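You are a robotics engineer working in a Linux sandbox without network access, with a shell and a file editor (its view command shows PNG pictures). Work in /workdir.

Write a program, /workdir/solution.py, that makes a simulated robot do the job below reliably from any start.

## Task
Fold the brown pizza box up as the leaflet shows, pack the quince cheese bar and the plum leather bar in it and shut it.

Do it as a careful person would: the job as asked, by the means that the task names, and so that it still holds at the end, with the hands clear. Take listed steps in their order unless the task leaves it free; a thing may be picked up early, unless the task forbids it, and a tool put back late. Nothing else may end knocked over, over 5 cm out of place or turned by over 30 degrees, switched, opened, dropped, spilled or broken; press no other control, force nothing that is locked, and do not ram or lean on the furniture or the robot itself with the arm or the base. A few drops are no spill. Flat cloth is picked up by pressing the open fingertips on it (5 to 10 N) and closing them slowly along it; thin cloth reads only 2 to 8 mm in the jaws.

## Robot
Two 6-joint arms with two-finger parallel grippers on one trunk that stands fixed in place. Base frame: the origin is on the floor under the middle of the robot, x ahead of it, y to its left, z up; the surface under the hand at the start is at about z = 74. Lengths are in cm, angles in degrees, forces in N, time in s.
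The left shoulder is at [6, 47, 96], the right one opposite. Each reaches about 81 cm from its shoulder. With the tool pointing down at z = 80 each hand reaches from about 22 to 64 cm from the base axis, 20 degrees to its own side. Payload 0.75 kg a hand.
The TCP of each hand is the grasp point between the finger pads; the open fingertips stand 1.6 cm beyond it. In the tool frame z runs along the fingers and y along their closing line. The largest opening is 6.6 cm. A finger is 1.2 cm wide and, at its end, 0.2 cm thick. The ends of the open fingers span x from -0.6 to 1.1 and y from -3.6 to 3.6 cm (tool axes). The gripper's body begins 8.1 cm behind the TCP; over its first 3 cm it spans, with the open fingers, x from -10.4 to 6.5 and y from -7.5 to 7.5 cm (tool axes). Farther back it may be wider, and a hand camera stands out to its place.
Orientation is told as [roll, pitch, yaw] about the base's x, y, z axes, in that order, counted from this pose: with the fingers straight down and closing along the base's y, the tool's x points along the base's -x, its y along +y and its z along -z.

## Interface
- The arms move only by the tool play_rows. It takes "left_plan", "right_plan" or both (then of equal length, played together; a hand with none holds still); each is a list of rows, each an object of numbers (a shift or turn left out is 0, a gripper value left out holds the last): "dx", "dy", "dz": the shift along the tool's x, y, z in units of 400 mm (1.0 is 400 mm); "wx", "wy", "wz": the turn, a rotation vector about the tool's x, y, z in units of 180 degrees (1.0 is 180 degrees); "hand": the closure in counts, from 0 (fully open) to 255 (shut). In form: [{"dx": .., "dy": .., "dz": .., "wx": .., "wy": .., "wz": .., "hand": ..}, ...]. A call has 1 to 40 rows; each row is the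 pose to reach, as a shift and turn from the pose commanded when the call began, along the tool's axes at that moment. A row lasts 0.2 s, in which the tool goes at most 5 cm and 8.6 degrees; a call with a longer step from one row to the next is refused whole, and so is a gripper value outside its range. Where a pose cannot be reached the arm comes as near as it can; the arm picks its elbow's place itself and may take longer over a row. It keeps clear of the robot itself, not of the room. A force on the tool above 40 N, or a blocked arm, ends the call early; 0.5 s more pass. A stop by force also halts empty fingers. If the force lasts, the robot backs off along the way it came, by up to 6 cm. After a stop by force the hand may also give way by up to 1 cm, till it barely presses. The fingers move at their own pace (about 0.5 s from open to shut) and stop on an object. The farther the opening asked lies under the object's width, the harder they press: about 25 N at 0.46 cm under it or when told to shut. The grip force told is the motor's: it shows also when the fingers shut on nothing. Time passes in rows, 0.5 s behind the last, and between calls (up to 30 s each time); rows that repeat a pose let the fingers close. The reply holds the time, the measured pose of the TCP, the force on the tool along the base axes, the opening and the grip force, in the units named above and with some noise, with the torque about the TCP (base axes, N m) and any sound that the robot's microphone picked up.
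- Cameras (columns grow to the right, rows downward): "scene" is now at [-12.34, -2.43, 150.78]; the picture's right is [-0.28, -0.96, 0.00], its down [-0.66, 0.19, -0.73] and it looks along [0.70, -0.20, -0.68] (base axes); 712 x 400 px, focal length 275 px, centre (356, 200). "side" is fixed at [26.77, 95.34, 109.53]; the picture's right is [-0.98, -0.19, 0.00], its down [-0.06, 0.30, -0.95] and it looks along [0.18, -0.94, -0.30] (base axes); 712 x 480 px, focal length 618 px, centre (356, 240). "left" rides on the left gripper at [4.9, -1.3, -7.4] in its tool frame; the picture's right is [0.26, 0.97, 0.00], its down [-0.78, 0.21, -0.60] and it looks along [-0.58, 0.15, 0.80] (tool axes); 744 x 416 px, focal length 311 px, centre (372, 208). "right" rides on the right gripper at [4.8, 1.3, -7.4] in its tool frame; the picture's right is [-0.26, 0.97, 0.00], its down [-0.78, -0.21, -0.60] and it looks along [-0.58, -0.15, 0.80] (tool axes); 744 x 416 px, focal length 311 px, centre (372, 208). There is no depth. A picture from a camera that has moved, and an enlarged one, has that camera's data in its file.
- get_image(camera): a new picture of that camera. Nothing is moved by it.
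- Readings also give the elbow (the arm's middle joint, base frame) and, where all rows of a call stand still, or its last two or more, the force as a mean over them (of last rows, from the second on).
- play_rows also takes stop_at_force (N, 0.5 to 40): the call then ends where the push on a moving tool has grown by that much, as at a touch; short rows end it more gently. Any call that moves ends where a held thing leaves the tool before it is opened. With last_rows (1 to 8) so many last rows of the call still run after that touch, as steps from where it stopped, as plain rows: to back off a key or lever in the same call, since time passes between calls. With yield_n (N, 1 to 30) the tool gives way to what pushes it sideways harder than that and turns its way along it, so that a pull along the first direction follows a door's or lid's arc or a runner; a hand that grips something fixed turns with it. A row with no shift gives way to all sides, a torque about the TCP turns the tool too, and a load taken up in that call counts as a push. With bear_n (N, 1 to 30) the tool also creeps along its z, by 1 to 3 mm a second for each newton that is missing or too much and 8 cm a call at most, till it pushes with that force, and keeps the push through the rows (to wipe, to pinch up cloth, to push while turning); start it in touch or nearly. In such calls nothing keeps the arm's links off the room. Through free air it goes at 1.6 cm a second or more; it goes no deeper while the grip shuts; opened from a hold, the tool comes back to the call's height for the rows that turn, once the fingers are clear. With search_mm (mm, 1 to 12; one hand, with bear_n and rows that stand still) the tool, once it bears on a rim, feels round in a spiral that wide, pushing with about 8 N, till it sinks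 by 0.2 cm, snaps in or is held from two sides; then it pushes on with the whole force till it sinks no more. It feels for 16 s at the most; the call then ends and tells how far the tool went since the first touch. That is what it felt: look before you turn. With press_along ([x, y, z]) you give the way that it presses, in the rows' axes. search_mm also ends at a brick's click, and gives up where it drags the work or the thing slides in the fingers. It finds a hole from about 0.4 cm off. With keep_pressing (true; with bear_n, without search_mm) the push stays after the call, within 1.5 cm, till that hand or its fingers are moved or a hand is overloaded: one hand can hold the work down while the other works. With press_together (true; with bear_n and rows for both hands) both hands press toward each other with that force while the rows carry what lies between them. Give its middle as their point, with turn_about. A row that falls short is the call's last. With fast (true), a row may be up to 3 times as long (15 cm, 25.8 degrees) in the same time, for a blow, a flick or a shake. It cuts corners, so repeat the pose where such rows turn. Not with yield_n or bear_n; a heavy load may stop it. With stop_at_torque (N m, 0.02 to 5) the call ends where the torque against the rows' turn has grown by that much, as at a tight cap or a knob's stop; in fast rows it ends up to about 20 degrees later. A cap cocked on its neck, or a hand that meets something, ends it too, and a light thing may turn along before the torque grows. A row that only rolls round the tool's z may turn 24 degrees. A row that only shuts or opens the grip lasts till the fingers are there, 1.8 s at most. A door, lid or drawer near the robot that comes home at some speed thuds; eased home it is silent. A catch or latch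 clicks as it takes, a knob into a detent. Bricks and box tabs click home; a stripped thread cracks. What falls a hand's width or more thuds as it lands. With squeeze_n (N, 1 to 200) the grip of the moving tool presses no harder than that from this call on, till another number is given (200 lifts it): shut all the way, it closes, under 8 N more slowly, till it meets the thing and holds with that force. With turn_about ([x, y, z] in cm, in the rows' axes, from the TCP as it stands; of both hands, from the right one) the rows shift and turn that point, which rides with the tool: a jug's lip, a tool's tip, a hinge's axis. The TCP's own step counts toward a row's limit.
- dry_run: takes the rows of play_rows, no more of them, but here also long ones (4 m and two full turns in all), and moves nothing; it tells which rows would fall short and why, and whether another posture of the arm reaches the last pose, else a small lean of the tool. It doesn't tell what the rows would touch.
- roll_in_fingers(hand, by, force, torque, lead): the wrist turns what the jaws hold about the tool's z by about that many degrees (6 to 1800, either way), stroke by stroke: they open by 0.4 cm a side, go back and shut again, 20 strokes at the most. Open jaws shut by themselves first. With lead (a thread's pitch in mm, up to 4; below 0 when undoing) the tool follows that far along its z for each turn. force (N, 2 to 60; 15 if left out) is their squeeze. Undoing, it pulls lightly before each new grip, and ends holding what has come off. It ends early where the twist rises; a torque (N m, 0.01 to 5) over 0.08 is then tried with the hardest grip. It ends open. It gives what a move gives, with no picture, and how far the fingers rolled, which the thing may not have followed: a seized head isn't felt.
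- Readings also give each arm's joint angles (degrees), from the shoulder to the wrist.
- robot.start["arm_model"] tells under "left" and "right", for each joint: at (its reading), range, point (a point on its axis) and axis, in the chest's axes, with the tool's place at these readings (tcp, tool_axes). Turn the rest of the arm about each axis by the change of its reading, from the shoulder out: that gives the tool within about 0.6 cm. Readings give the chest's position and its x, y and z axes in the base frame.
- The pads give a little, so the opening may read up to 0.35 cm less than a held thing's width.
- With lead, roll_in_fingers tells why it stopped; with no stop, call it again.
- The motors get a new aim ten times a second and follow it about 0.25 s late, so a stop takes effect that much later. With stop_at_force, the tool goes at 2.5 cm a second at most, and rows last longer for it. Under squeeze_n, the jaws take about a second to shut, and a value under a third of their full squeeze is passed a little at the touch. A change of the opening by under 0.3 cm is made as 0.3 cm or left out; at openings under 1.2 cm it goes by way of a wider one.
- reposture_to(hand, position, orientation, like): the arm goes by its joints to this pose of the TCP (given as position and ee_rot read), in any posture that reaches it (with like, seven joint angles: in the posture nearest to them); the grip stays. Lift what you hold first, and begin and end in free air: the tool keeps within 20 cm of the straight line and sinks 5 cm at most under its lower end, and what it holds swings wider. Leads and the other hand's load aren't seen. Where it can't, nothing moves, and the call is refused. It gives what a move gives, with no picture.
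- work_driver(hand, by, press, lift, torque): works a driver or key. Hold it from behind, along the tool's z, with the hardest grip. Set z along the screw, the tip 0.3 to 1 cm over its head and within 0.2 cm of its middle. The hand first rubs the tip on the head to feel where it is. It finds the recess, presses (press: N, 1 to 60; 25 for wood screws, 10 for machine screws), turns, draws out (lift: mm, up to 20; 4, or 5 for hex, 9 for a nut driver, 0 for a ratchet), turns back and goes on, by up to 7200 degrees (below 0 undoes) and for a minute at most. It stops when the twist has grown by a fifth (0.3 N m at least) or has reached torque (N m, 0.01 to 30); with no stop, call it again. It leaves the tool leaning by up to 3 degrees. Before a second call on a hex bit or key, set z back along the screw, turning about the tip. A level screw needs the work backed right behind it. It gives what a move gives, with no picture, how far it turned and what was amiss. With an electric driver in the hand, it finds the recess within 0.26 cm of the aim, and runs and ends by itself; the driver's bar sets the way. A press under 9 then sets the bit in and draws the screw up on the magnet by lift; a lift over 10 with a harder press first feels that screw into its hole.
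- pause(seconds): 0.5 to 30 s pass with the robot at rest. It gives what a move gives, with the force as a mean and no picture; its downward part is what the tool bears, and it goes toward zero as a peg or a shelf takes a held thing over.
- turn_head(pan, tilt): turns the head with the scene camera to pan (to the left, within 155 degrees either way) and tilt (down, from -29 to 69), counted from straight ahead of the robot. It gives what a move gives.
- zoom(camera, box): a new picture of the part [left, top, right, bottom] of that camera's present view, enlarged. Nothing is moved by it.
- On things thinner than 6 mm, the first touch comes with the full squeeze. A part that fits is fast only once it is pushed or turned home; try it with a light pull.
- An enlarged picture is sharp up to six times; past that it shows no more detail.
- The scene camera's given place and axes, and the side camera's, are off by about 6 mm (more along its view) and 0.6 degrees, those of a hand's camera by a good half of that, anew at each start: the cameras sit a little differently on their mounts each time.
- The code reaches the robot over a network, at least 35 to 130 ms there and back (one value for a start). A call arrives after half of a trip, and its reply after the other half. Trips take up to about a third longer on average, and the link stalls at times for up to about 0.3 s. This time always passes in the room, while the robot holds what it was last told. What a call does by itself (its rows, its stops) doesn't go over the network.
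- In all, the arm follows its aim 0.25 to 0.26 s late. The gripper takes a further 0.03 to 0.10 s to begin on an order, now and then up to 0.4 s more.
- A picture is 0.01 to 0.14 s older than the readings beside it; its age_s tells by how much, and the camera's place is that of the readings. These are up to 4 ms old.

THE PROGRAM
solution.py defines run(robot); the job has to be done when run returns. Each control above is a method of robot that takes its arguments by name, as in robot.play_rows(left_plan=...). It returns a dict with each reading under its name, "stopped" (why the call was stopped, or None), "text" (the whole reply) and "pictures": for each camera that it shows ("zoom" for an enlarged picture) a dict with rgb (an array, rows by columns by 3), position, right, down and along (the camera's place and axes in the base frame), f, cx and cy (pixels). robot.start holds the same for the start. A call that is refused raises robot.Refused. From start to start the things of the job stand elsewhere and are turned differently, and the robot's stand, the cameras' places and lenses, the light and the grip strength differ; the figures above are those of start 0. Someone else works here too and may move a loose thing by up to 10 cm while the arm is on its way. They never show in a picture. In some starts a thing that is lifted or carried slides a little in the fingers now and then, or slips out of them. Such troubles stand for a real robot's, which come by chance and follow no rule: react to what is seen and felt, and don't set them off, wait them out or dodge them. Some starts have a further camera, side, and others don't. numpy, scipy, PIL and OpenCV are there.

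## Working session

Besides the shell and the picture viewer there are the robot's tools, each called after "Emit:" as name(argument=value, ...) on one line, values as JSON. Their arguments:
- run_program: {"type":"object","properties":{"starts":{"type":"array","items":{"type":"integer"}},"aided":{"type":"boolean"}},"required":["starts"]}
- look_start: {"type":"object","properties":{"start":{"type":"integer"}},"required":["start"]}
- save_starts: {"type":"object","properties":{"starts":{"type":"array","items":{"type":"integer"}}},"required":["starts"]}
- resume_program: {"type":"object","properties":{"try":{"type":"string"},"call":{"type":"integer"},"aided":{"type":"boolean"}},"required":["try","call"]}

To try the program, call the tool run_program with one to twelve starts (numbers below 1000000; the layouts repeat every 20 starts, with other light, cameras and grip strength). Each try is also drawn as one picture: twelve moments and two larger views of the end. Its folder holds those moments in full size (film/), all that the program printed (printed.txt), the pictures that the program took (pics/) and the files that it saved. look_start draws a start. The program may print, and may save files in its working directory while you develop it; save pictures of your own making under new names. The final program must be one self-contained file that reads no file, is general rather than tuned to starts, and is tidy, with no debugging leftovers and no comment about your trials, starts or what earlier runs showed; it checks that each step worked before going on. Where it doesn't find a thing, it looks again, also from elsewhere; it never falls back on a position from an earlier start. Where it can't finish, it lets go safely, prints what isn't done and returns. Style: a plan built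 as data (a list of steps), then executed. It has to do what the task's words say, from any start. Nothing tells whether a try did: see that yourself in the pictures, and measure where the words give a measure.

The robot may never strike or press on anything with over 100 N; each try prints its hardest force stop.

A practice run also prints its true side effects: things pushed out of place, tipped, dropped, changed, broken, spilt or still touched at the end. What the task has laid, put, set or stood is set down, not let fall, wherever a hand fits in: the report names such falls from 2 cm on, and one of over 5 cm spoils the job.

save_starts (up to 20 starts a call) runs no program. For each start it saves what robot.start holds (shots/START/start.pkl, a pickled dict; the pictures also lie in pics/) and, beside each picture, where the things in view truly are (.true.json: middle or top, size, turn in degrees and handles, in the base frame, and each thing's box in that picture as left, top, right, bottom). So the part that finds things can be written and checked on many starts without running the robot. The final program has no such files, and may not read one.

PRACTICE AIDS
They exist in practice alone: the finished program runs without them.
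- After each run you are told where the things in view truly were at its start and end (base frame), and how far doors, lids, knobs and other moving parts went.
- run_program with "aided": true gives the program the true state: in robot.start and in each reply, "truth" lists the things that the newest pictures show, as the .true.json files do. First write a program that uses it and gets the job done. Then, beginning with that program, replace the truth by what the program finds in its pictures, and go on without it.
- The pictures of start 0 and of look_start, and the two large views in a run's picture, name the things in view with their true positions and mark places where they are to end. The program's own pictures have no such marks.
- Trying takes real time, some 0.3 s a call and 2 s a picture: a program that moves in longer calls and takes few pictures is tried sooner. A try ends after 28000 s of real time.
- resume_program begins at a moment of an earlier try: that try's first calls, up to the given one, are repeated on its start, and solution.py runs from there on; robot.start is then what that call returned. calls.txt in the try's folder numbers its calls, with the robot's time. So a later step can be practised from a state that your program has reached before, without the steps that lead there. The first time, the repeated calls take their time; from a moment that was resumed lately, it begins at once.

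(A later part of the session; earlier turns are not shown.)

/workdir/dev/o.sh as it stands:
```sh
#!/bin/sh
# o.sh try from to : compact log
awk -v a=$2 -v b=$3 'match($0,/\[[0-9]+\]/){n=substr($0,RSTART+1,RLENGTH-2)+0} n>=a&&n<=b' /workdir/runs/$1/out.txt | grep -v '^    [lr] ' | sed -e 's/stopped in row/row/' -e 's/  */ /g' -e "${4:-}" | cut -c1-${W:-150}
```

Emit:
run_program(starts=[7,10,3,12], aided=true)

```text
start 7: the program crashed; ended at 122 s after 94 calls; force stops 0; side effects: none; picture: runs/062_start7/film.png
truly, at the start (base frame, cm): brown pizza box middle [40.4, -0.6, 74.1], turned -13.0 degrees; quince cheese bar middle [22.9, -22.2, 74.8], turned 150.0 degrees; brown pizza box inside top [40.5, -0.4, 74.3], turned -13.0 degrees; plum leather bar middle [46.5, -25.1, 74.8], turned -68.0 degrees; brown pizza box inner wall middle [36.5, -18.2, 74.1], turned to -0.0 degrees (shut 90.0, open 0.0); brown pizza box left side middle [29.6, 1.8, 74.1], turned to -0.0 degrees (shut 90.0, open 0.0); brown pizza box left back ear middle [32.1, 12.8, 74.1], turned to 0.0 degrees (shut 90.0, open 0.0); brown pizza box wall top middle [37.2, -15.0, 74.1], turned to -0.0 degrees (shut 90.0, open 0.0); brown pizza box back wall middle [43.0, 10.7, 74.1], turned to -0.0 degrees (shut 90.0, open 0.0); brown pizza box front wall middle [37.9, -11.9, 74.1], turned to -0.0 degrees (shut 90.0, open 0.0); brown pizza box right front ear middle [48.7, -14.0, 74.1], turned to -0.0 degrees (shut 90.0, open 0.0); brown pizza box left front ear middle [27.2, -9.1, 74.1], turned to -0.0 degrees (shut 90.0, open 0.0); brown pizza box right side middle [51.2, -3.0, 74.1], turned to -0.0 degrees (shut 90.0, open 0.0); brown pizza box left lid wing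 middle [35.8, 24.0, 74.1], turned to 0.0 degrees (shut 90.0, open 0.0); brown pizza box right back ear middle [53.7, 7.9, 74.1], turned to 0.0 degrees (shut 90.0, open 0.0); brown pizza box lid middle [45.4, 21.5, 74.1], turned to 0.0 degrees (shut 90.0, open 0.0)
truly, at the end (base frame, cm): brown pizza box middle [34.4, 2.1, 74.2], turned 1.0 degrees; quince cheese bar middle [30.6, -43.8, 74.8], turned -90.0 degrees; brown pizza box inside top [34.4, 2.2, 74.3], turned 1.0 degrees; plum leather bar middle [50.5, -32.6, 74.8], turned -90.0 degrees; brown pizza box lid flap middle [33.7, 35.3, 74.2], turned to 0.0 degrees (shut 90.0, open 0.0); brown pizza box lid middle [33.9, 24.7, 74.1], turned to -0.0 degrees (shut 90.0, open 0.0); brown pizza box left lid wing middle [24.0, 24.8, 74.2], turned to 0.0 degrees (shut 90.0, open 0.0); brown pizza box right lid wing middle [43.9, 25.2, 74.2], turned to 0.0 degrees (shut 90.0, open 0.0); brown pizza box inner wall middle [34.8, -15.9, 74.2], turned to -0.0 degrees (shut 90.0, open 0.0); brown pizza box back wall middle [34.2, 13.6, 74.1], turned to -0.0 degrees (shut 90.0, open 0.0); brown pizza box wall top middle [34.7, -12.7, 74.2], turned to 0.1 degrees (shut 90.0, open 0.0); brown pizza box left back ear middle [23.1, 13.1, 74.2], turned to 0.0 degrees (shut 90.0, open 0.0); brown pizza box front wall middle [34.6, -9.5, 74.1], turned to -0.0 degrees (shut 90.0, open 0.0); brown pizza box right back ear middle [45.2, 13.6, 74.2], turned to 0.0 degrees (shut 90.0, open 0.0); brown pizza box left front ear middle [23.6, -9.4, 74.2], turned to 0.0 degrees (shut 90.0, open 0.0); brown pizza box right front ear middle [45.7, -9.0, 74.2], turned to 0.0 degrees (shut 90.0, open 0.0)
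truly, parts that move: brown pizza box inner wall turns from 90 (shut) to 0 (open) degrees: -0 at the start, -0 to -0 on the way, -0 at the end; brown pizza box left side turns from 90 (shut) to 0 (open) degrees: -0 at the start, -0 to -0 on the way, -0 at the end; brown pizza box left back ear turns from 90 (shut) to 0 (open) degrees: 0 at the start, 0 to 0 on the way, 0 at the end; brown pizza box wall top turns from 90 (shut) to 0 (open) degrees: -0 at the start, -0 to 0.1 on the way, 0.1 at the end; brown pizza box back wall turns from 90 (shut) to 0 (open) degrees: -0 at the start, -0 to -0 on the way, -0 at the end; brown pizza box front wall turns from 90 (shut) to 0 (open) degrees: -0 at the start, -0 to -0 on the way, -0 at the end; brown pizza box right front ear turns from 90 (shut) to 0 (open) degrees: -0 at the start, -0 to -0 on the way, 0 at the end; brown pizza box left front ear turns from 90 (shut) to 0 (open) degrees: -0 at the start, -0 to -0 on the way, 0 at the end
Traceback (most recent call last):
  File "solution.py", line 1753, in run
    if 'STATE' not in globals(): return _run(robot)
                                        ~~~~^^^^^^^
  File "solution.py", line 1667, in run
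    if not carry_out(job, step):
           ~~~~~~~~~^^^^^^^^^^^
  File "solution.py", line 1746, in carry_out
    def carry_out(job,step): K[0]+=1; return _co(job,step)
                                             ~~~^^^^^^^^^^
  File "solution.py", line 1657, in carry_out
    step.act(job)
    ~~~~~~~~^^^^^
  File "solution.py", line 1628, in <lambda>
    Step("fold the far side up", lambda job: job.fold_side(1), folded(SIDE_DONE, "far side"), 10),
                                             ~~~~~~~~~~~~~^^^
  File "solution.py", line 1307, in fold_side
    self.bring(part if self.angles[part] < 73 else part + ", over")
    ~~~~~~~~~~^^^^^^^^^^^^^^^^^^^^^^^^^^^^^^^^^^^^^^^^^^^^^^^^^^^^^
  File "solution.py", line 1251, in bring
    self.look()
    ~~~~~~~~~^^
  File "solution.py", line 1058, in look
    self.pose, angles, misfit = measure_box(view, self.pose, self.angles, self.unsure, range(-swing, swing + 1, 2))
                                ~~~~~~~~~~~^^^^^^^^^^^^^^^^^^^^^^^^^^^^^^^^^^^^^^^^^^^^^^^^^^^^^^^^^^^^^^^^^^^^^^^^
  File "solution.py", line 779, in measure_box
    angles = evidence.scan(pose, angles, {part: span(part, 2.0)})
                                                ~~~~^^^^^^^^^^^
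  File "solution.py", line 770, in span
    return np.r_[angles[part], np.arange(*RANGES[part.split()[-1]], step)]
                                          ~~~~~~^^^^^^^^^^^^^^^^^^
KeyError: 'base'

start 10: the program ran to its end; ended at 436 s after 248 calls; force stops 1, the hardest at 40 N; side effects: none; picture: runs/062_start10/film.png
truly, at the start (base frame, cm): brown pizza box middle [31.9, 11.3, 74.1], turned -7.0 degrees; quince cheese bar middle [26.0, -18.7, 74.8], turned 66.0 degrees; brown pizza box inside top [31.9, 11.5, 74.3], turned -7.0 degrees; plum leather bar middle [56.8, -10.6, 74.8], turned 22.0 degrees; brown pizza box back wall middle [33.4, 22.8, 74.1], turned to -0.0 degrees (shut 90.0, open 0.0); brown pizza box right back ear middle [44.3, 21.1, 74.1], turned to 0.0 degrees (shut 90.0, open 0.0); brown pizza box lid middle [34.8, 33.8, 74.1], turned to 0.0 degrees (shut 90.0, open 0.0); brown pizza box right side middle [42.8, 9.9, 74.1], turned to -0.0 degrees (shut 90.0, open 0.0); brown pizza box left back ear middle [22.4, 23.9, 74.1], turned to 0.0 degrees (shut 90.0, open 0.0); brown pizza box right lid wing middle [44.7, 32.8, 74.1], turned to 0.0 degrees (shut 90.0, open 0.0); brown pizza box left side middle [20.9, 12.7, 74.1], turned to -0.0 degrees (shut 90.0, open 0.0); brown pizza box left lid wing middle [24.9, 35.4, 74.1], turned to 0.0 degrees (shut 90.0, open 0.0); brown pizza box front wall middle [30.4, -0.2, 74.1], turned to -0.0 degrees (shut 90.0, open 0.0); brown pizza box right front ear middle [41.4, -1.3, 74.1], turned to -0.0 degrees (shut 90.0, open 0.0); brown pizza box lid flap middle [36.1, 44.2, 74.1], turned to 0.0 degrees (shut 90.0, open 0.0); brown pizza box wall top middle [30.0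, -3.4, 74.1], turned to -0.0 degrees (shut 90.0, open 0.0)
truly, at the end (base frame, cm): brown pizza box middle [30.9, 2.6, 74.2], turned 2.0 degrees; quince cheese bar middle [31.8, -43.6, 74.8], turned 91.0 degrees; brown pizza box inside top [30.9, 2.8, 74.3], turned 2.0 degrees; plum leather bar middle [56.8, -10.6, 74.8], turned 22.0 degrees; brown pizza box lid flap middle [29.6, 35.8, 74.2], turned to 0.1 degrees (shut 90.0, open 0.0); brown pizza box lid middle [30.0, 25.2, 74.1], turned to 0.0 degrees (shut 90.0, open 0.0); brown pizza box right lid wing middle [40.0, 26.0, 74.2], turned to 0.4 degrees (shut 90.0, open 0.0); brown pizza box left lid wing middle [20.0, 25.2, 74.2], turned to 0.7 degrees (shut 90.0, open 0.0); brown pizza box inner wall middle [31.7, -15.4, 74.2], turned to 0.3 degrees (shut 90.0, open 0.0); brown pizza box back wall middle [30.5, 14.2, 74.1], turned to -0.0 degrees (shut 90.0, open 0.0); brown pizza box right back ear middle [40.7, 14.3, 76.2], turned to -0.5 degrees (shut 90.0, open 0.0); brown pizza box wall top middle [31.5, -12.2, 74.2], turned to 0.3 degrees (shut 90.0, open 0.0); brown pizza box left back ear middle [19.4, 13.4, 74.2], turned to 0.8 degrees (shut 90.0, open 0.0); brown pizza box front wall middle [31.4, -9.0, 74.2], turned to 0.2 degrees (shut 90.0, open 0.0); brown pizza box right front ear middle [41.6, -8.2, 76.2], turned to 0.1 degrees (shut 90.0, open 0.0); brown pizza box left front ear middle [20.4, -9.1, 74.2], turned to 0.5 degrees (shut 90.0, open 0.0)
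truly, parts that move: brown pizza box back wall turns from 90 (shut) to 0 (open) degrees: -0 at the start, -0.3 to 0.9 on the way, -0 at the end; brown pizza box right back ear turns from 90 (shut) to 0 (open) degrees: 0 at the start, -5.1 to 0.3 on the way, -0.5 at the end; brown pizza box lid turns from 90 (shut) to 0 (open) degrees: 0 at the start, -0.1 to 0.2 on the way, 0 at the end; brown pizza box right side turns from 90 (shut) to 0 (open) degrees: -0 at the start, -0 to 82.4 on the way, 44.8 at the end; brown pizza box left back ear turns from 90 (shut) to 0 (open) degrees: 0 at the start, 0 to 0.9 on the way, 0.8 at the end; brown pizza box right lid wing turns from 90 (shut) to 0 (open) degrees: 0 at the start, 0 to 0.5 on the way, 0.4 at the end; brown pizza box left side turns from 90 (shut) to 0 (open) degrees: -0 at the start, -0 to 0.6 on the way, 0.6 at the end; brown pizza box left lid wing turns from 90 (shut) to 0 (open) degrees: 0 at the start, 0 to 0.9 on the way, 0.7 at the end
[203] Could not fold the far side up at this go: stopped in row 3 (left hand): the force on the tool passed its limit at 40 N (the readi
[248] Not done: fold the far side up; fold the near side up; turn the back ears in; lift the end of the inner wall; turn the front ears

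start 3: the program crashed; ended at 496 s after 290 calls; force stops 1, the hardest at 40 N; side effects: none; picture: runs/062_start3/film.png
truly, at the start (base frame, cm): brown pizza box middle [32.0, 10.5, 74.1], turned -17.0 degrees; quince cheese bar middle [27.5, -15.1, 74.8], turned -73.0 degrees; brown pizza box inside top [32.0, 10.7, 74.3], turned -17.0 degrees; plum leather bar middle [37.1, -25.4, 74.8], turned -176.0 degrees; brown pizza box back wall middle [35.4, 21.6, 74.1], turned to -0.0 degrees (shut 90.0, open 0.0); brown pizza box right side middle [42.6, 7.3, 74.1], turned to -0.0 degrees (shut 90.0, open 0.0); brown pizza box left side middle [21.4, 13.7, 74.1], turned to -0.0 degrees (shut 90.0, open 0.0); brown pizza box right back ear middle [45.8, 18.0, 74.1], turned to 0.0 degrees (shut 90.0, open 0.0); brown pizza box left back ear middle [24.7, 24.5, 74.1], turned to 0.0 degrees (shut 90.0, open 0.0); brown pizza box front wall middle [28.6, -0.6, 74.1], turned to -0.0 degrees (shut 90.0, open 0.0); brown pizza box right front ear middle [39.2, -3.5, 74.1], turned to -0.0 degrees (shut 90.0, open 0.0); brown pizza box inner wall middle [26.7, -6.7, 74.1], turned to -0.0 degrees (shut 90.0, open 0.0); brown pizza box wall top middle [27.6, -3.7, 74.1], turned to -0.0 degrees (shut 90.0, open 0.0); brown pizza box left front ear middle [18.1, 3.0, 74.1], turned to -0.0 degrees (shut 90.0, open 0.0); brown pizza box lid middle [38.6, 32.1, 74.1], turned to 0.0 degrees (shut 90.0, open 0.0); pizza box leaflet middle [61.9, 8.3, 87.3], turned -87.0 degrees
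truly, at the end (base frame, cm): brown pizza box middle [37.4, -5.0, 74.2], turned 15.0 degrees; quince cheese bar middle [56.1, -24.3, 74.8], turned 179.0 degrees; brown pizza box inside top [37.4, -4.8, 74.3], turned 15.0 degrees; plum leather bar middle [48.2, -34.9, 74.8], turned 179.0 degrees; brown pizza box lid flap middle [28.8, 26.8, 77.5], turned to 0.3 degrees (shut 90.0, open 0.0); brown pizza box left front ear middle [29.7, -18.7, 74.5], turned to -0.4 degrees (shut 90.0, open 0.0); brown pizza box inner wall middle [42.1, -22.3, 74.3], turned to 1.1 degrees (shut 90.0, open 0.0); brown pizza box right lid wing middle [41.1, 19.7, 75.7], turned to 0.1 degrees (shut 90.0, open 0.0); brown pizza box lid middle [31.5, 16.8, 75.6], turned to 10.1 degrees (shut 90.0, open 0.0); brown pizza box wall top middle [41.3, -19.3, 74.2], turned to 1.0 degrees (shut 90.0, open 0.0); brown pizza box front wall middle [40.4, -16.1, 74.2], turned to -0.0 degrees (shut 90.0, open 0.0); brown pizza box left lid wing middle [22.1, 14.4, 76.6], turned to 26.0 degrees (shut 90.0, open 0.0); brown pizza box right front ear middle [48.9, -13.4, 77.0], turned to -12.6 degrees (shut 90.0, open 0.0); brown pizza box left side middle [26.7, -7.8, 74.5], turned to 6.5 degrees (shut 90.0, open 0.0); brown pizza box right back ear middle [43.4, 8.2, 77.0], turned to -17.9 degrees (shut 90.0, open 0.0); brown pizza box back wall middle [34.4, 6.2, 74.2], turned to 0.1 degrees (shut 90.0, open 0.0)
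truly, parts that move: brown pizza box back wall turns from 90 (shut) to 0 (open) degrees: -0 at the start, -0.6 to 20.2 on the way, 0.1 at the end; brown pizza box right side turns from 90 (shut) to 0 (open) degrees: -0 at the start, -0.2 to 151.9 on the way, 87.4 at the end; brown pizza box left side turns from 90 (shut) to 0 (open) degrees: -0 at the start, -0 to 21 on the way, 6.5 at the end; brown pizza box right back ear turns from 90 (shut) to 0 (open) degrees: 0 at the start, -35.1 to 0.3 on the way, -17.9 at the end; brown pizza box left back ear turns from 90 (shut) to 0 (open) degrees: 0 at the start, -0.2 to 53 on the way, 24.9 at the end; brown pizza box front wall turns from 90 (shut) to 0 (open) degrees: -0 at the start, -4.5 to 5.3 on the way, -0 at the end; brown pizza box right front ear turns from 90 (shut) to 0 (open) degrees: -0 at the start, -34.8 to -0 on the way, -12.6 at the end; brown pizza box inner wall turns from 90 (shut) to 0 (open) degrees: -0 at the start, -0 to 1.3 on the way, 1.1 at the end
[270] Could not fold the near side up at this go: stopped in row 15 (right hand): the force on the tool passed its limit at 40 N (the re
Traceback (most recent call last):
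  File "solution.py", line 1753, in run
    if 'STATE' not in globals(): return _run(robot)
                                        ~~~~^^^^^^^
  File "solution.py", line 1667, in run
    if not carry_out(job, step):
           ~~~~~~~~~^^^^^^^^^^^
  File "solution.py", line 1746, in carry_out
    def carry_out(job,step): K[0]+=1; return _co(job,step)
                                             ~~~^^^^^^^^^^
  File "solution.py", line 1657, in carry_out
    step.act(job)
    ~~~~~~~~^^^^^
  File "solution.py", line 1629, in <lambda>
    Step("fold the near side up", lambda job: job.fold_side(-1), folded(SIDE_DONE, "near side"), 10),
                                              ~~~~~~~~~~~~~^^^^
  File "solution.py", line 1307, in fold_side
    self.bring(part if self.angles[part] < 73 else part + ", over")
    ~~~~~~~~~~^^^^^^^^^^^^^^^^^^^^^^^^^^^^^^^^^^^^^^^^^^^^^^^^^^^^^
  File "solution.py", line 1251, in bring
    self.look()
    ~~~~~~~~~^^
  File "solution.py", line 1058, in look
    self.pose, angles, misfit = measure_box(view, self.pose, self.angles, self.unsure, range(-swing, swing + 1, 2))
                                ~~~~~~~~~~~^^^^^^^^^^^^^^^^^^^^^^^^^^^^^^^^^^^^^^^^^^^^^^^^^^^^^^^^^^^^^^^^^^^^^^^^
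  File "solution.py", line 779, in measure_box
    angles = evidence.scan(pose, angles, {part: span(part, 2.0)})
                                                ~~~~^^^^^^^^^^^
  File "solution.py", line 770, in span
    return np.r_[angles[part], np.arange(*RANGES[part.split()[-1]], step)]
                                          ~~~~~~^^^^^^^^^^^^^^^^^^
KeyError: 'base'

start 12: the program crashed; ended at 429 s after 241 calls; force stops 0; side effects: none; picture: runs/062_start12/film.png
truly, at the start (base frame, cm): brown pizza box middle [36.0, 9.9, 74.1], turned -25.0 degrees; quince cheese bar middle [43.2, -14.2, 74.8], turned 40.0 degrees; brown pizza box inside top [36.0, 10.1, 74.3], turned -25.0 degrees; plum leather bar middle [56.2, -13.2, 74.8], turned 14.0 degrees; brown pizza box back wall middle [40.9, 20.4, 74.1], turned to -0.0 degrees (shut 90.0, open 0.0); brown pizza box left back ear middle [30.8, 24.8, 74.1], turned to 0.0 degrees (shut 90.0, open 0.0); brown pizza box left side middle [26.0, 14.7, 74.1], turned to -0.0 degrees (shut 90.0, open 0.0); brown pizza box lid middle [45.6, 30.4, 74.1], turned to 0.0 degrees (shut 90.0, open 0.0); brown pizza box left lid wing middle [36.8, 35.0, 74.1], turned to 0.0 degrees (shut 90.0, open 0.0); brown pizza box right back ear middle [50.8, 15.4, 74.1], turned to 0.0 degrees (shut 90.0, open 0.0); brown pizza box right side middle [46.0, 5.2, 74.1], turned to -0.0 degrees (shut 90.0, open 0.0); brown pizza box right lid wing middle [54.8, 26.4, 74.1], turned to 0.0 degrees (shut 90.0, open 0.0); brown pizza box right front ear middle [41.1, -5.0, 74.1], turned to -0.0 degrees (shut 90.0, open 0.0); brown pizza box inner wall middle [28.3, -6.4, 74.1], turned to -0.0 degrees (shut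 90.0, open 0.0); brown pizza box wall top middle [29.6, -3.5, 74.1], turned to -0.0 degrees (shut 90.0, open 0.0); brown pizza box front wall middle [31.0, -0.5, 74.1], turned to -0.0 degrees (shut 90.0, open 0.0)
truly, at the end (base frame, cm): brown pizza box middle [29.7, 2.5, 74.2], turned 3.0 degrees; quince cheese bar middle [50.4, -33.0, 74.8], turned 85.0 degrees; brown pizza box inside top [29.7, 2.6, 74.3], turned 3.0 degrees; plum leather bar middle [56.5, -13.1, 74.8], turned 0.0 degrees; brown pizza box lid flap middle [27.9, 35.6, 74.2], turned to 0.3 degrees (shut 90.0, open 0.0); brown pizza box lid middle [28.5, 25.0, 74.2], turned to -0.0 degrees (shut 90.0, open 0.0); brown pizza box right lid wing middle [38.4, 25.9, 74.2], turned to 0.7 degrees (shut 90.0, open 0.0); brown pizza box left lid wing middle [18.5, 24.9, 74.2], turned to 0.7 degrees (shut 90.0, open 0.0); brown pizza box right back ear middle [38.0, 14.2, 77.0], turned to -1.1 degrees (shut 90.0, open 0.0); brown pizza box inner wall middle [30.7, -15.5, 74.2], turned to 0.3 degrees (shut 90.0, open 0.0); brown pizza box back wall middle [29.1, 14.0, 74.2], turned to 0.0 degrees (shut 90.0, open 0.0); brown pizza box wall top middle [30.5, -12.3, 74.2], turned to 0.4 degrees (shut 90.0, open 0.0); brown pizza box left back ear middle [18.1, 13.1, 74.2], turned to 0.9 degrees (shut 90.0, open 0.0); brown pizza box right front ear middle [39.2, -8.3, 77.0], turned to -1.1 degrees (shut 90.0, open 0.0); brown pizza box front wall middle [30.4, -9.1, 74.2], turned to 0.0 degrees (shut 90.0, open 0.0); brown pizza box left front ear middle [19.3, -9.4, 74.2], turned to 0.8 degrees (shut 90.0, open 0.0)
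truly, parts that move: brown pizza box back wall turns from 90 (shut) to 0 (open) degrees: -0 at the start, -0.3 to 1.7 on the way, 0 at the end; brown pizza box left back ear turns from 90 (shut) to 0 (open) degrees: 0 at the start, 0 to 1.6 on the way, 0.9 at the end; brown pizza box left side turns from 90 (shut) to 0 (open) degrees: -0 at the start, -0.1 to 0.1 on the way, 0 at the end; brown pizza box lid turns from 90 (shut) to 0 (open) degrees: 0 at the start, -0.1 to 0.2 on the way, -0 at the end; brown pizza box left lid wing turns from 90 (shut) to 0 (open) degrees: 0 at the start, 0 to 0.9 on the way, 0.7 at the end; brown pizza box right back ear turns from 90 (shut) to 0 (open) degrees: 0 at the start, -3.7 to 0 on the way, -1.1 at the end; brown pizza box right side turns from 90 (shut) to 0 (open) degrees: -0 at the start, -0 to 135.8 on the way, 77 at the end; brown pizza box right lid wing turns from 90 (shut) to 0 (open) degrees: 0 at the start, 0 to 0.8 on the way, 0.7 at the end
Traceback (most recent call last):
  File "solution.py", line 1753, in run
    if 'STATE' not in globals(): return _run(robot)
                                        ~~~~^^^^^^^
  File "solution.py", line 1667, in run
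    if not carry_out(job, step):
           ~~~~~~~~~^^^^^^^^^^^
  File "solution.py", line 1746, in carry_out
    def carry_out(job,step): K[0]+=1; return _co(job,step)
                                             ~~~^^^^^^^^^^
  File "solution.py", line 1652, in carry_out
    job.look()
    ~~~~~~~~^^
  File "solution.py", line 1058, in look
    self.pose, angles, misfit = measure_box(view, self.pose, self.angles, self.unsure, range(-swing, swing + 1, 2))
                                ~~~~~~~~~~~^^^^^^^^^^^^^^^^^^^^^^^^^^^^^^^^^^^^^^^^^^^^^^^^^^^^^^^^^^^^^^^^^^^^^^^^
  File "solution.py", line 779, in measure_box
    angles = evidence.scan(pose, angles, {part: span(part, 2.0)})
                                                ~~~~^^^^^^^^^^^
  File "solution.py", line 770, in span
    return np.r_[angles[part], np.arange(*RANGES[part.split()[-1]], step)]
                                          ~~~~~~^^^^^^^^^^^^^^^^^^
KeyError: 'base'
```

```bash
cd /workdir; sh dev/o.sh 062_start7 70 100; echo; sh dev/o.sh 062_start10 60 250 's/| .*@/@/' | grep -v "TEXT stopped\|carry\|  bar"
```

```text
 [74] carry r:e 0.0,-0.1,-0.2 F 2,2,6 o4.75 | @40.4,-0.6 -13 t0
 [75] carry r:e -0.1,-0.1,-0.2 F 6,8,-7 o4.75 | @40.4,-0.6 -13 t0
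 [76] carry r:e -0.2,-0.0,-0.2 F 8,5,-7 o4.75 | @40.4,-0.6 -13 t0
 [77] put r:e -0.2,-0.2,-0.1 F -0,-1,4 o4.75 | @40.4,-0.6 -13 t0
 [80] look 40.2,-1.0,-13.6 err -0.0,0.0,0.0 mis 0.001 
 bar q 29.8,-44.0,-3.0 0.73 true 29.7,-44.1,-0.9
 bar p 50.2,-33.2,0.0 0.82 true 49.8,-33.2,-0.9
== [81] fold the far side up t=104 | @40.4,-0.6 -13 t0
 [87] dragged l:e -0.1,0.1,-0.1 F 10,-2,0 o6.55 r:e 0.3,-0.5,-0.1 F -1,-10,12 o6.55 | @34.4,2.0 1 t0
 [91] look 34.2,1.7,0.4 err -0.0,-0.0,0.1 mis 0.025 
 [92] look 34.2,1.7,0.4 err -0.0,0.0,0.1 mis 0.024 
 [93] look 34.2,1.7,0.4 err -0.1,0.0,0.0 mis 0.021 

 [66] put r:e -0.2,0.1,-0.1 F -1,0,10 o4.58 @31.9,11.3 -7 t0
 [69] look 31.8,10.9,-7.0 err -0.0,0.0,-0.0 mis 0.001 
 bar q 32.2,-43.6,0.0 0.88 true 32.0,-44.0,1.3
 bar p 56.6,-10.8,-69.0 0.83 true 56.9,-10.8,-67.7
== [70] fold the far side up t=82 @31.9,11.3 -7 t0
 [77] dragged l:e -0.4,-0.2,0.0 F -4,8,11 o6.6 r:e 0.6,-0.7,-0.0 F 4,8,-3 o6.59 @32.9,3.3 2 t0
 [81] look 32.9,3.0,3.0 err 0.0,0.1,0.0 mis 0.001 
 [88] bite l:e 0.1,0.2,-0.0 F -1,-0,11 o5.03 @32.8,3.4 3 t0
 [89] fold l:e 0.2,0.1,-0.3 F 5,-2,10 o4.45 @32.9,3.3 3 t0
 [93] look 32.7,3.0,2.8 err 0.1,0.1,0.1 mis 0.001 FaS=-1
== [93] fold the far side up t=127 @32.7,3.3 2 t0
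 [101] bite l:e 0.1,0.2,-0.1 F 6,-4,12 o4.99 @32.5,3.4 2 t0
 [102] fold l:e 0.3,0.0,-0.3 F 5,-4,10 o4.39 @32.7,3.3 2 t0
 [106] look 32.6,3.1,2.2 err 0.1,0.0,0.1 mis 0.001 FaS=-1
== [106] fold the far side up t=153 @32.5,3.4 2 t0
 [115] bite l:e -0.1,0.2,-0.1 F -0,-0,11 o5.04 @32.3,3.4 2 t0
 [116] fold l:e 0.1,0.1,-0.3 F 4,-3,12 o4.46 @32.5,3.2 2 t0
 [120] look 32.3,3.0,2.3 err 0.1,0.0,0.1 mis 0.001 FaS=-1
== [120] fold the far side up t=185 @32.3,3.3 2 t0
 [127] bite l:e 0.1,0.2,-0.1 F -3,0,13 o5.12 @32.3,3.3 2 t0
 [128] fold l:e 0.3,0.2,-0.0 F 1,-2,19 o5.1 @32.8,2.9 4 t1
 [132] look 32.0,3.2,0.4 err 0.1,0.0,0.0 mis 0.001 FaS=26
== [132] fold the far side up t=211 @32.0,3.5 0 t0
 [141] bite l:e 0.0,0.1,-0.1 F 9,-9,-1 o5.51 @32.0,3.5 0 t0
 [142] fold l:e 0.1,0.5,-0.1 F 3,-2,16 o4.88 @31.5,3.6 1 t0
 [145] look 31.1,3.8,-1.7 err 0.1,0.0,0.1 mis 0.001 FaS=47(35)
== [145] fold the far side up t=235 @31.0,4.1 -2 t0
 [150] dragged l:e -0.6,-0.4,0.1 F 3,-1,-3 o6.59 r:e 0.3,-0.3,-0.1 F -9,-2,10 o6.6 @32.8,2.4 2 t0
 [154] look 32.8,2.0,2.7 err 0.1,0.1,-0.0 mis 0.001 FaS=47(35)
 [163] bite l:e -0.1,0.1,-0.1 F 11,-12,0 o5.47 @32.8,2.3 2 t0
 [164] fold l:e 0.3,0.5,-0.2 F 6,-6,13 o4.47 @32.4,2.4 3 t0
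 [167] look 31.4,2.4,-0.3 err 0.1,0.0,0.2 mis 0.001 FaS=49(41)
== [167] fold the far side up t=275 @31.3,2.8 -1 t0
 [174] dragged l:e -0.0,-0.0,0.1 F 8,-1,-2 o6.6 r:e 0.0,-0.2,-0.1 F -12,-5,14 o6.6 @32.4,2.3 3 t0
 [178] look 32.5,1.9,3.4 err 0.1,0.1,0.1 mis 0.001 FaS=47(41)
 [186] bite l:e -0.0,0.1,-0.2 F 10,-10,2 o5.4 @32.6,2.2 3 t0
 [187] TEXT row 31 (left hand): the held thing left
 [189] fold l:e 0.2,0.6,-0.2 F 3,2,15 o4.71 @32.2,2.3 4 t0
 [192] look 31.6,2.4,0.9 err 0.1,0.0,0.1 mis 0.001 FaS=50(42)
== [192] fold the far side up t=316 @31.5,2.7 0 t0
 [200] bite l:e -0.0,0.1,-0.2 F 12,-12,-0 o5.4 @31.6,2.7 0 t0
 [202] fold l:e 1.5,0.4,1.4 F 7,-0,26 o3.98 @30.8,2.8 1 t0
 [203] TEXT row 3 (left hand): the force on the tool passed its limit at 40 N (the readings are from 
Could not fold the far side up at this go: row 3 (left hand): the force on the tool passed its limit at 40 N (the readings are from after the stop); t
 [208] look 30.3,2.4,2.1 err 0.1,0.1,0.1 mis 0.001 FaS=50(44)
== [208] fold the far side up t=367 @30.2,2.7 2 t0
 [215] dragged l:e -0.0,0.1,0.0 F -12,5,14 o6.6 r:e 0.6,-0.4,-0.1 F -10,-4,10 o6.6 @32.4,2.3 4 t0
 [219] look 32.5,2.0,4.1 err 0.1,0.1,0.1 mis 0.001 FaS=50(44)
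 [227] bite l:e 0.1,0.1,-0.1 F 5,-7,1 o5.43 @32.6,2.3 4 t0
 [228] fold l:e 0.4,0.6,-0.1 F 6,-5,12 o4.52 @32.2,2.4 4 t0
 [231] look 31.6,2.4,1.8 err 0.1,0.0,0.2 mis 0.001 FaS=50(44)
== [231] fold the far side up t=407 @31.5,2.7 1 t0
 [240] bite l:e 0.1,0.0,-0.1 F 11,-10,-0 o5.33 @31.7,2.7 1 t0
 [241] TEXT row 27 (left hand): the held thing left
 [243] TEXT row 3 (left hand): the held thing left 
 [245] fold l:e 0.1,0.3,-0.1 F 3,-1,16 o4.91 @31.1,2.6 2 t0
 [248] look 31.0,2.3,2.7 err 0.1,0.0,0.1 mis 0.001 FaS=50(45)
Not done: fold the far side up; fold the near side up; turn the back ears in; lift the end of the inner wall; turn the front ears in; roll the front w
```

```bash
cd /workdir; for r in 062_start12 062_start3; do sh dev/o.sh $r 85 300 's/@.*//' | grep -v "TEXT stopped\|carry\|  bar\|^==\|dragged\|held thing"; echo; done;  sh dev/o.sh 062_start10 85 250 's/@.*//;s/l:e.* o/o/' | grep " fold o" | tr '\n' ' '; echo; for r in 061_start10 061_start2; do sh dev/o.sh $r 85 260 's/@.*//' | grep " fold [lr]\|bite"; done
```

```text
 [93] look 32.6,2.5,-1.1 err 0.0,0.0,0.0 mis 0.009 
 [104] look 32.8,1.8,4.3 err 0.0,0.0,0.1 mis 0.008 
 [113] bite l:e 0.1,0.3,0.1 F -3,1,11 o5.11 | 
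 [114] fold l:e 0.2,0.2,-0.0 F 1,-2,15 o5.09 | FBE=-4 FaS=58 
 [118] look 32.5,1.5,3.5 err 0.0,0.0,0.1 mis 0.010 FaS=27
 [127] bite l:e 0.0,0.2,0.1 F 8,-9,5 o5.4 | FaS=28 
 [128] fold l:e 0.2,0.5,0.0 F 4,1,18 o4.77 | FaS=76 
 [131] look 31.3,1.7,0.9 err 0.0,0.0,0.1 mis 0.015 FaS=44(36)
 [137] bite l:e -0.0,-0.0,0.1 F 2,-3,-1 o5.42 | FaS=36 
 [138] fold l:e 0.2,0.5,-0.0 F 3,1,17 o4.48 | FaS=81 
 [141] look 30.1,2.2,-1.6 err 0.1,0.0,0.1 mis 0.015 FaS=45(40)
 [152] look 32.8,2.1,2.8 err 0.0,0.0,0.0 mis 0.009 FaS=46(40)
 [158] bite l:e -0.1,-0.1,0.1 F 3,-6,1 o5.42 | FaS=40 
 [159] fold l:e 0.3,0.4,-0.1 F 4,-4,14 o4.64 | FaS=80 
 [162] look 32.1,2.6,0.3 err 0.0,0.0,0.0 mis 0.011 FaS=47(42)
 [171] bite l:e -0.1,-0.1,0.1 F 8,-9,0 o5.36 | FaS=42 
 [173] fold l:e 1.7,0.3,1.4 F 6,0,25 o4.12 | FaS=80 
 [176] look 31.2,2.6,1.4 err 0.0,0.0,0.0 mis 0.014 FaS=49(44)
 [182] bite l:e -0.1,-0.0,0.1 F 2,-4,1 o5.38 | FaS=44 
 [184] fold l:e 0.5,0.3,-0.0 F 5,-5,15 o4.24 | FaS=86 
 [187] look 30.2,2.8,-0.9 err 0.1,0.0,0.0 mis 0.017 FaS=51(47)
 [198] look 32.6,2.0,3.2 err 0.0,0.1,0.1 mis 0.009 FaS=51(47)
 [207] bite l:e -0.0,-0.2,0.1 F 4,-6,2 o5.36 | FaS=47 
 [209] fold l:e 0.3,0.4,-0.1 F 3,-3,14 o4.65 | FaS=81 
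 [212] look 31.8,2.3,0.8 err 0.1,0.0,0.2 mis 0.012 FaS=52(47)
 [219] confirm -0.4,-0.2,0.4 143 -0.4,-0.2,0.5 153
 [221] bite l:e 0.1,-0.1,0.1 F 10,-12,1 o5.53 | FaS=47 
 [223] fold l:e 0.6,0.6,0.1 F 4,-2,16 o1.67 | FaS=112 
 [226] look 30.0,2.4,2.4 err 0.1,0.0,0.0 mis 0.019 FaS=63
 [233] bite l:e -0.1,0.0,0.1 F 9,-11,0 o5.49 | FaS=67 
 [235] fold l:e 0.5,0.5,0.1 F 4,-2,15 o2.01 | FaS=136 
 [238] look 29.2,2.5,3.0 err 0.1,0.0,0.0 mis 0.024 FaS=79
 [239] look 29.2,2.5,3.0 err 0.1,0.0,0.0 mis 0.026 FaS=78
 [240] look 29.2,2.5,3.0 err 0.1,0.0,0.0 mis 0.021 FaS=78

 [86] look 31.7,10.5,-16.8 err 0.0,0.0,0.0 mis 0.002 
 bar q 55.8,-24.0,84.0 0.74 true 56.0,-24.2,89.2
 bar p 48.2,-34.8,-90.0 0.86 true 48.1,-34.8,89.2
 [97] look 32.5,2.6,0.2 err 0.0,0.0,0.0 mis 0.002 
 [106] bite l:e 0.1,0.3,0.1 F 3,-2,13 o4.92 | 
 [115] confirm -0.6,0.1,1.0 161 -0.6,0.1,1.0 162
 [117] bite l:e 0.0,0.2,0.1 F 1,0,14 o4.74 | 
 [123] confirm -0.5,0.1,0.9 164 -0.5,0.1,0.9 164
 [125] bite l:e 0.2,0.3,-0.0 F -2,2,10 o5.15 | 
 [126] fold l:e 0.2,0.5,0.1 F 2,0,20 o5.11 | FBE=-3 FaS=55 
 [130] look 32.2,2.8,0.1 err 0.0,0.0,0.1 mis 0.002 FaS=24
 [139] bite l:e 0.1,-0.0,0.1 F 0,1,0 o5.38 | FaS=26 
 [140] fold l:e 0.4,0.2,-0.0 F 1,0,18 o5.04 | FaS=71 
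 [143] look 31.5,3.1,-2.2 err 0.1,-0.0,0.1 mis 0.002 FaS=49(34)
 [154] look 32.6,2.0,3.0 err 0.0,0.0,0.0 mis 0.002 FaS=46(34)
 [163] bite l:e -0.1,0.0,0.1 F 9,-8,-0 o5.31 | FaS=35 
 [164] fold l:e 0.3,0.5,0.0 F 2,-0,18 o4.6 | FaS=80 
 [167] look 31.5,2.5,0.2 err 0.1,-0.0,0.1 mis 0.002 FaS=47(39)
 [176] bite l:e -0.1,-0.1,0.1 F 4,-6,-1 o5.36 | FaS=39 
 [179] fold l:e 0.4,0.4,-0.0 F 7,-5,14 o4.55 | FaS=81 
 [182] look 30.6,3.0,-2.1 err 0.1,-0.0,0.1 mis 0.002 FaS=49(43)
 [192] look 32.5,2.3,2.2 err 0.1,0.0,0.1 mis 0.002 FaS=47(43)
 [201] bite l:e -0.0,0.0,0.1 F 9,-9,1 o5.38 | FaS=43 
 [204] fold l:e 0.4,0.5,0.1 F -1,2,2 o0.87 | FaS=118 
 [207] look 31.6,2.2,2.9 err 0.1,0.0,0.1 mis 0.002 FaS=67
 [215] bite l:e 0.1,-0.1,0.1 F 11,-13,0 o5.43 | FaS=70 
 [217] fold l:e 0.4,0.7,0.1 F 6,-2,13 o2.19 | FBE=-4 FFE=-4 FaS=136 
 [220] look 30.7,2.7,3.9 err 0.1,0.0,0.1 mis 0.002 FaS=79
 [231] look 33.1,1.8,4.3 err 0.1,0.0,0.1 mis 0.002 
 [247] crushed 21 a153 l:e -0.7,0.6,0.0 F 12,-7,28 o0.0 | FBE=-35 FFE=-35 FaS=152 
 [252] look 32.8,1.8,5.2 err 0.0,0.0,0.1 mis 0.002 FaS=89 FFE=-18 FBE=-18
 [263] look 38.1,-2.8,8.0 err 0.1,0.1,0.1 mis 0.001 
 [269] bite r:e -0.4,-0.2,-0.1 F 0,-1,14 o5.15 | FBE=-18 FFE=-18 FaS=87 
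 [270] TEXT row 15 (right hand): the force on the tool passed its limit at 40 N (the readings are fro
Could not fold the near side up at this go: row 15 (right hand): the force on the tool passed its limit at 40 N (the readings are from after the stop)
 [275] look 33.9,-8.5,22.8 err 0.8,1.2,-6.4 mis 0.014 FaS=75(87) FBE=-11(-18) NS=46(7)
 [276] look 33.7,-8.7,24.0 err 0.5,1.0,-5.3 mis 0.009 FaS=74(87) NS=49(7)
 [281] confirm -0.1,0.2,-0.4 17 -0.6,-1.8,-12.4 9
 [287] look 37.8,-4.1,13.2 err 0.6,0.8,-2.1 mis 0.024 L=0(10) FFE=-8(-13) FBE=-12(-18) NS=41(6) NBE=0(25) NLW=0(26)
 [288] look 37.8,-4.1,13.2 err 0.6,0.9,-2.2 mis 0.027 L=0(10) FFE=-7(-13) FBE=-12(-18) NS=41(6) NBE=0(25) NLW=0(26)
 [289] look 37.8,-4.2,13.3 err 0.6,0.7,-2.1 mis 0.018 L=0(10) FaS=91(87) FBE=-23(-18) NS=39(6) NBE=0(25) NLW=0(26)

 [89] fold o4.45 |   [102] fold o4.39 |   [116] fold o4.46 |   [128] fold o5.1 | FBE=-5 FaS=58   [142] fold o4.88 | FaS=74   [164] fold o4.47 | FaS=82   [189] fold o4.71 | FaS=79   [202] fold o3.98 | FaS=80   [228] fold o4.52 | FaS=81   [245] fold o4.91 | FaS=73  
 [85] bite l:e 0.1,0.5,-0.0 F 4,-5,12 o4.94 | 
 [96] bite l:e 0.0,0.3,-0.1 F -4,2,15 o4.75 | 
 [107] bite l:e 0.1,0.2,-0.2 F 7,-5,9 o5.16 | 
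 [108] fold l:e 0.2,0.4,-0.1 F 2,-1,18 o5.12 | FBE=-3 FaS=56 
 [121] bite l:e 0.1,0.1,-0.2 F 11,-12,-1 o5.43 | FaS=27 
 [122] fold l:e 0.4,0.5,-0.1 F 4,-2,15 o4.86 | FaS=75 
 [144] bite l:e 0.2,0.3,-0.2 F 12,-11,-1 o5.43 | FaS=35 
 [148] fold l:e 0.2,0.5,-0.1 F 4,1,15 o0.94 | FaS=118 
 [160] bite l:e 0.1,-0.1,-0.1 F 10,-12,-2 o5.5 | FaS=69 
 [162] fold l:e 0.5,0.3,0.0 F 6,-4,14 o2.24 | FaS=134 
 [211] bite r:e -0.3,0.1,0.0 F 1,0,11 o5.13 | FBE=-16 FFE=-16 FaS=86 
 [212] fold r:e -0.3,-0.1,-0.1 F -8,-1,21 o5.11 | FBE=-16 FFE=-16 FaS=86 NFE=-3 NS=54 
 [235] bite r:e -0.2,-0.2,-0.0 F -8,-9,17 o5.79 | FBE=-16 FFE=-16 FaS=86 NS=24 
 [236] fold r:e -0.3,-0.5,-0.2 F -11,-5,22 o4.97 | FBE=-16 FFE=-16 FaS=86 NS=74 
 [246] bite r:e -0.1,-0.1,-0.0 F -4,-4,13 o5.53 | FBE=-16 FFE=-16 FaS=86 NS=43 
 [248] fold r:e -0.4,-0.4,-0.1 F -8,-4,22 o0.88 | FBE=-16 FFE=-16 FaS=86 NS=128 
 [260] bite r:e -0.2,-0.2,-0.0 F -7,-6,12 o5.49 | FBE=-16 FFE=-16 FaS=86 NS=73 
 [107] bite l:e 0.1,0.3,-0.1 F -1,-0,11 o5.13 | 
 [108] fold l:e -0.0,0.2,-0.2 F 4,-4,15 o5.13 | FaS=55 
 [121] bite l:e 0.1,0.2,-0.0 F 7,-6,1 o5.32 | FaS=26 
 [122] fold l:e 0.1,0.3,0.0 F 2,0,17 o4.94 | FaS=72 
 [133] bite l:e 0.0,0.2,-0.0 F 9,-6,3 o5.32 | FaS=35 
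 [136] fold l:e 0.2,0.2,0.1 F 2,-2,16 o1.13 | FaS=116 
 [147] bite l:e -0.1,-0.0,-0.0 F 7,-10,2 o5.51 | FaS=68 
 [149] fold l:e 0.4,0.2,0.1 F 4,-4,14 o2.11 | FaS=134 
 [198] bite r:e -0.5,-0.0,0.0 F -4,-4,15 o5.16 | FBE=-16 FFE=-16 FaS=86 
 [199] fold r:e -0.4,-0.4,-0.2 F -12,-6,24 o5.13 | FBE=-16 FFE=-16 FaS=86 NFE=-3 NS=56 
 [212] bite r:e -0.2,-0.1,0.1 F -4,-4,18 o5.67 | FBE=-16 FFE=-16 FaS=86 NS=26 
 [213] fold r:e -0.5,-0.4,-0.2 F -13,-8,21 o4.78 | FBE=-16 FFE=-16 FaS=86 NS=77 
 [224] bite r:e -0.0,-0.1,0.0 F -3,-2,13 o5.4 | FBE=-16 FFE=-16 FaS=86 NS=45 
 [226] fold r:e -0.7,-0.4,-0.1 F -14,-9,24 o0.92 | FBE=-16 FFE=-16 FaS=86 NS=122 
 [246] bite r:e -0.1,-0.1,-0.0 F -5,-5,13 o5.51 | FBE=-16 FFE=-16 FaS=86 NS=68 
 [248] fold r:e -0.5,-0.3,0.0 F -16,-10,25 o2.24 | FBE=-16 FFE=-16 FaS=86 NBE=-9 NFE=-9 NS=139 
```

```bash
cd /workdir; W=330 sh dev/o.sh 062_start3 262 276; ls runs/062_start3/pics | tail -12; ls runs/062_start3/film; sed -n 262,276p runs/062_start3/calls.txt
```

```text
 [263] look 38.1,-2.8,8.0 err 0.1,0.1,0.1 mis 0.001 
 [269] bite r:e -0.4,-0.2,-0.1 F 0,-1,14 o5.15 | FBE=-18 FFE=-18 FaS=87 @38.3,-3.0 7 t0
 [270] TEXT row 15 (right hand): the force on the tool passed its limit at 40 N (the readings are fro
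Could not fold the near side up at this go: row 15 (right hand): the force on the tool passed its limit at 40 N (the readings are from after the stop); the commanded pose is now the measured one
 [275] look 33.9,-8.5,22.8 err 0.8,1.2,-6.4 mis 0.014 FaS=75(87) FBE=-11(-18) NS=46(7)
 [276] look 33.7,-8.7,24.0 err 0.5,1.0,-5.3 mis 0.009 FaS=74(87) NS=49(7)
== [276] fold the near side up t=474 | FBE=-18 FFE=-13 FaS=87 NS=7 @33.3,-9.8 29 t19
316_zoom.json
316_zoom.png
321_zoom.json
321_zoom.png
328_zoom.json
328_zoom.png
329_zoom.json
329_zoom.png
330_zoom.json
330_zoom.png
331_zoom.json
331_zoom.png
00_0s.png
01_11s.png
02_49s.png
03_65s.png
04_90s.png
05_111s.png
06_153s.png
07_193s.png
08_248s.png
09_307s.png
10_441s.png
11_496s.png
262 450.1 s play_rows
263 450.2 s zoom
264 454.9 s play_rows
265 456.5 s play_rows
266 457.2 s play_rows
267 457.3 s zoom
268 459.3 s play_rows
269 462.6 s play_rows
270 466.3 s play_rows
271 468.5 s play_rows
272 469.2 s play_rows
273 470.1 s reposture_to
274 474.4 s play_rows
275 474.4 s zoom
276 475.2 s zoom
```

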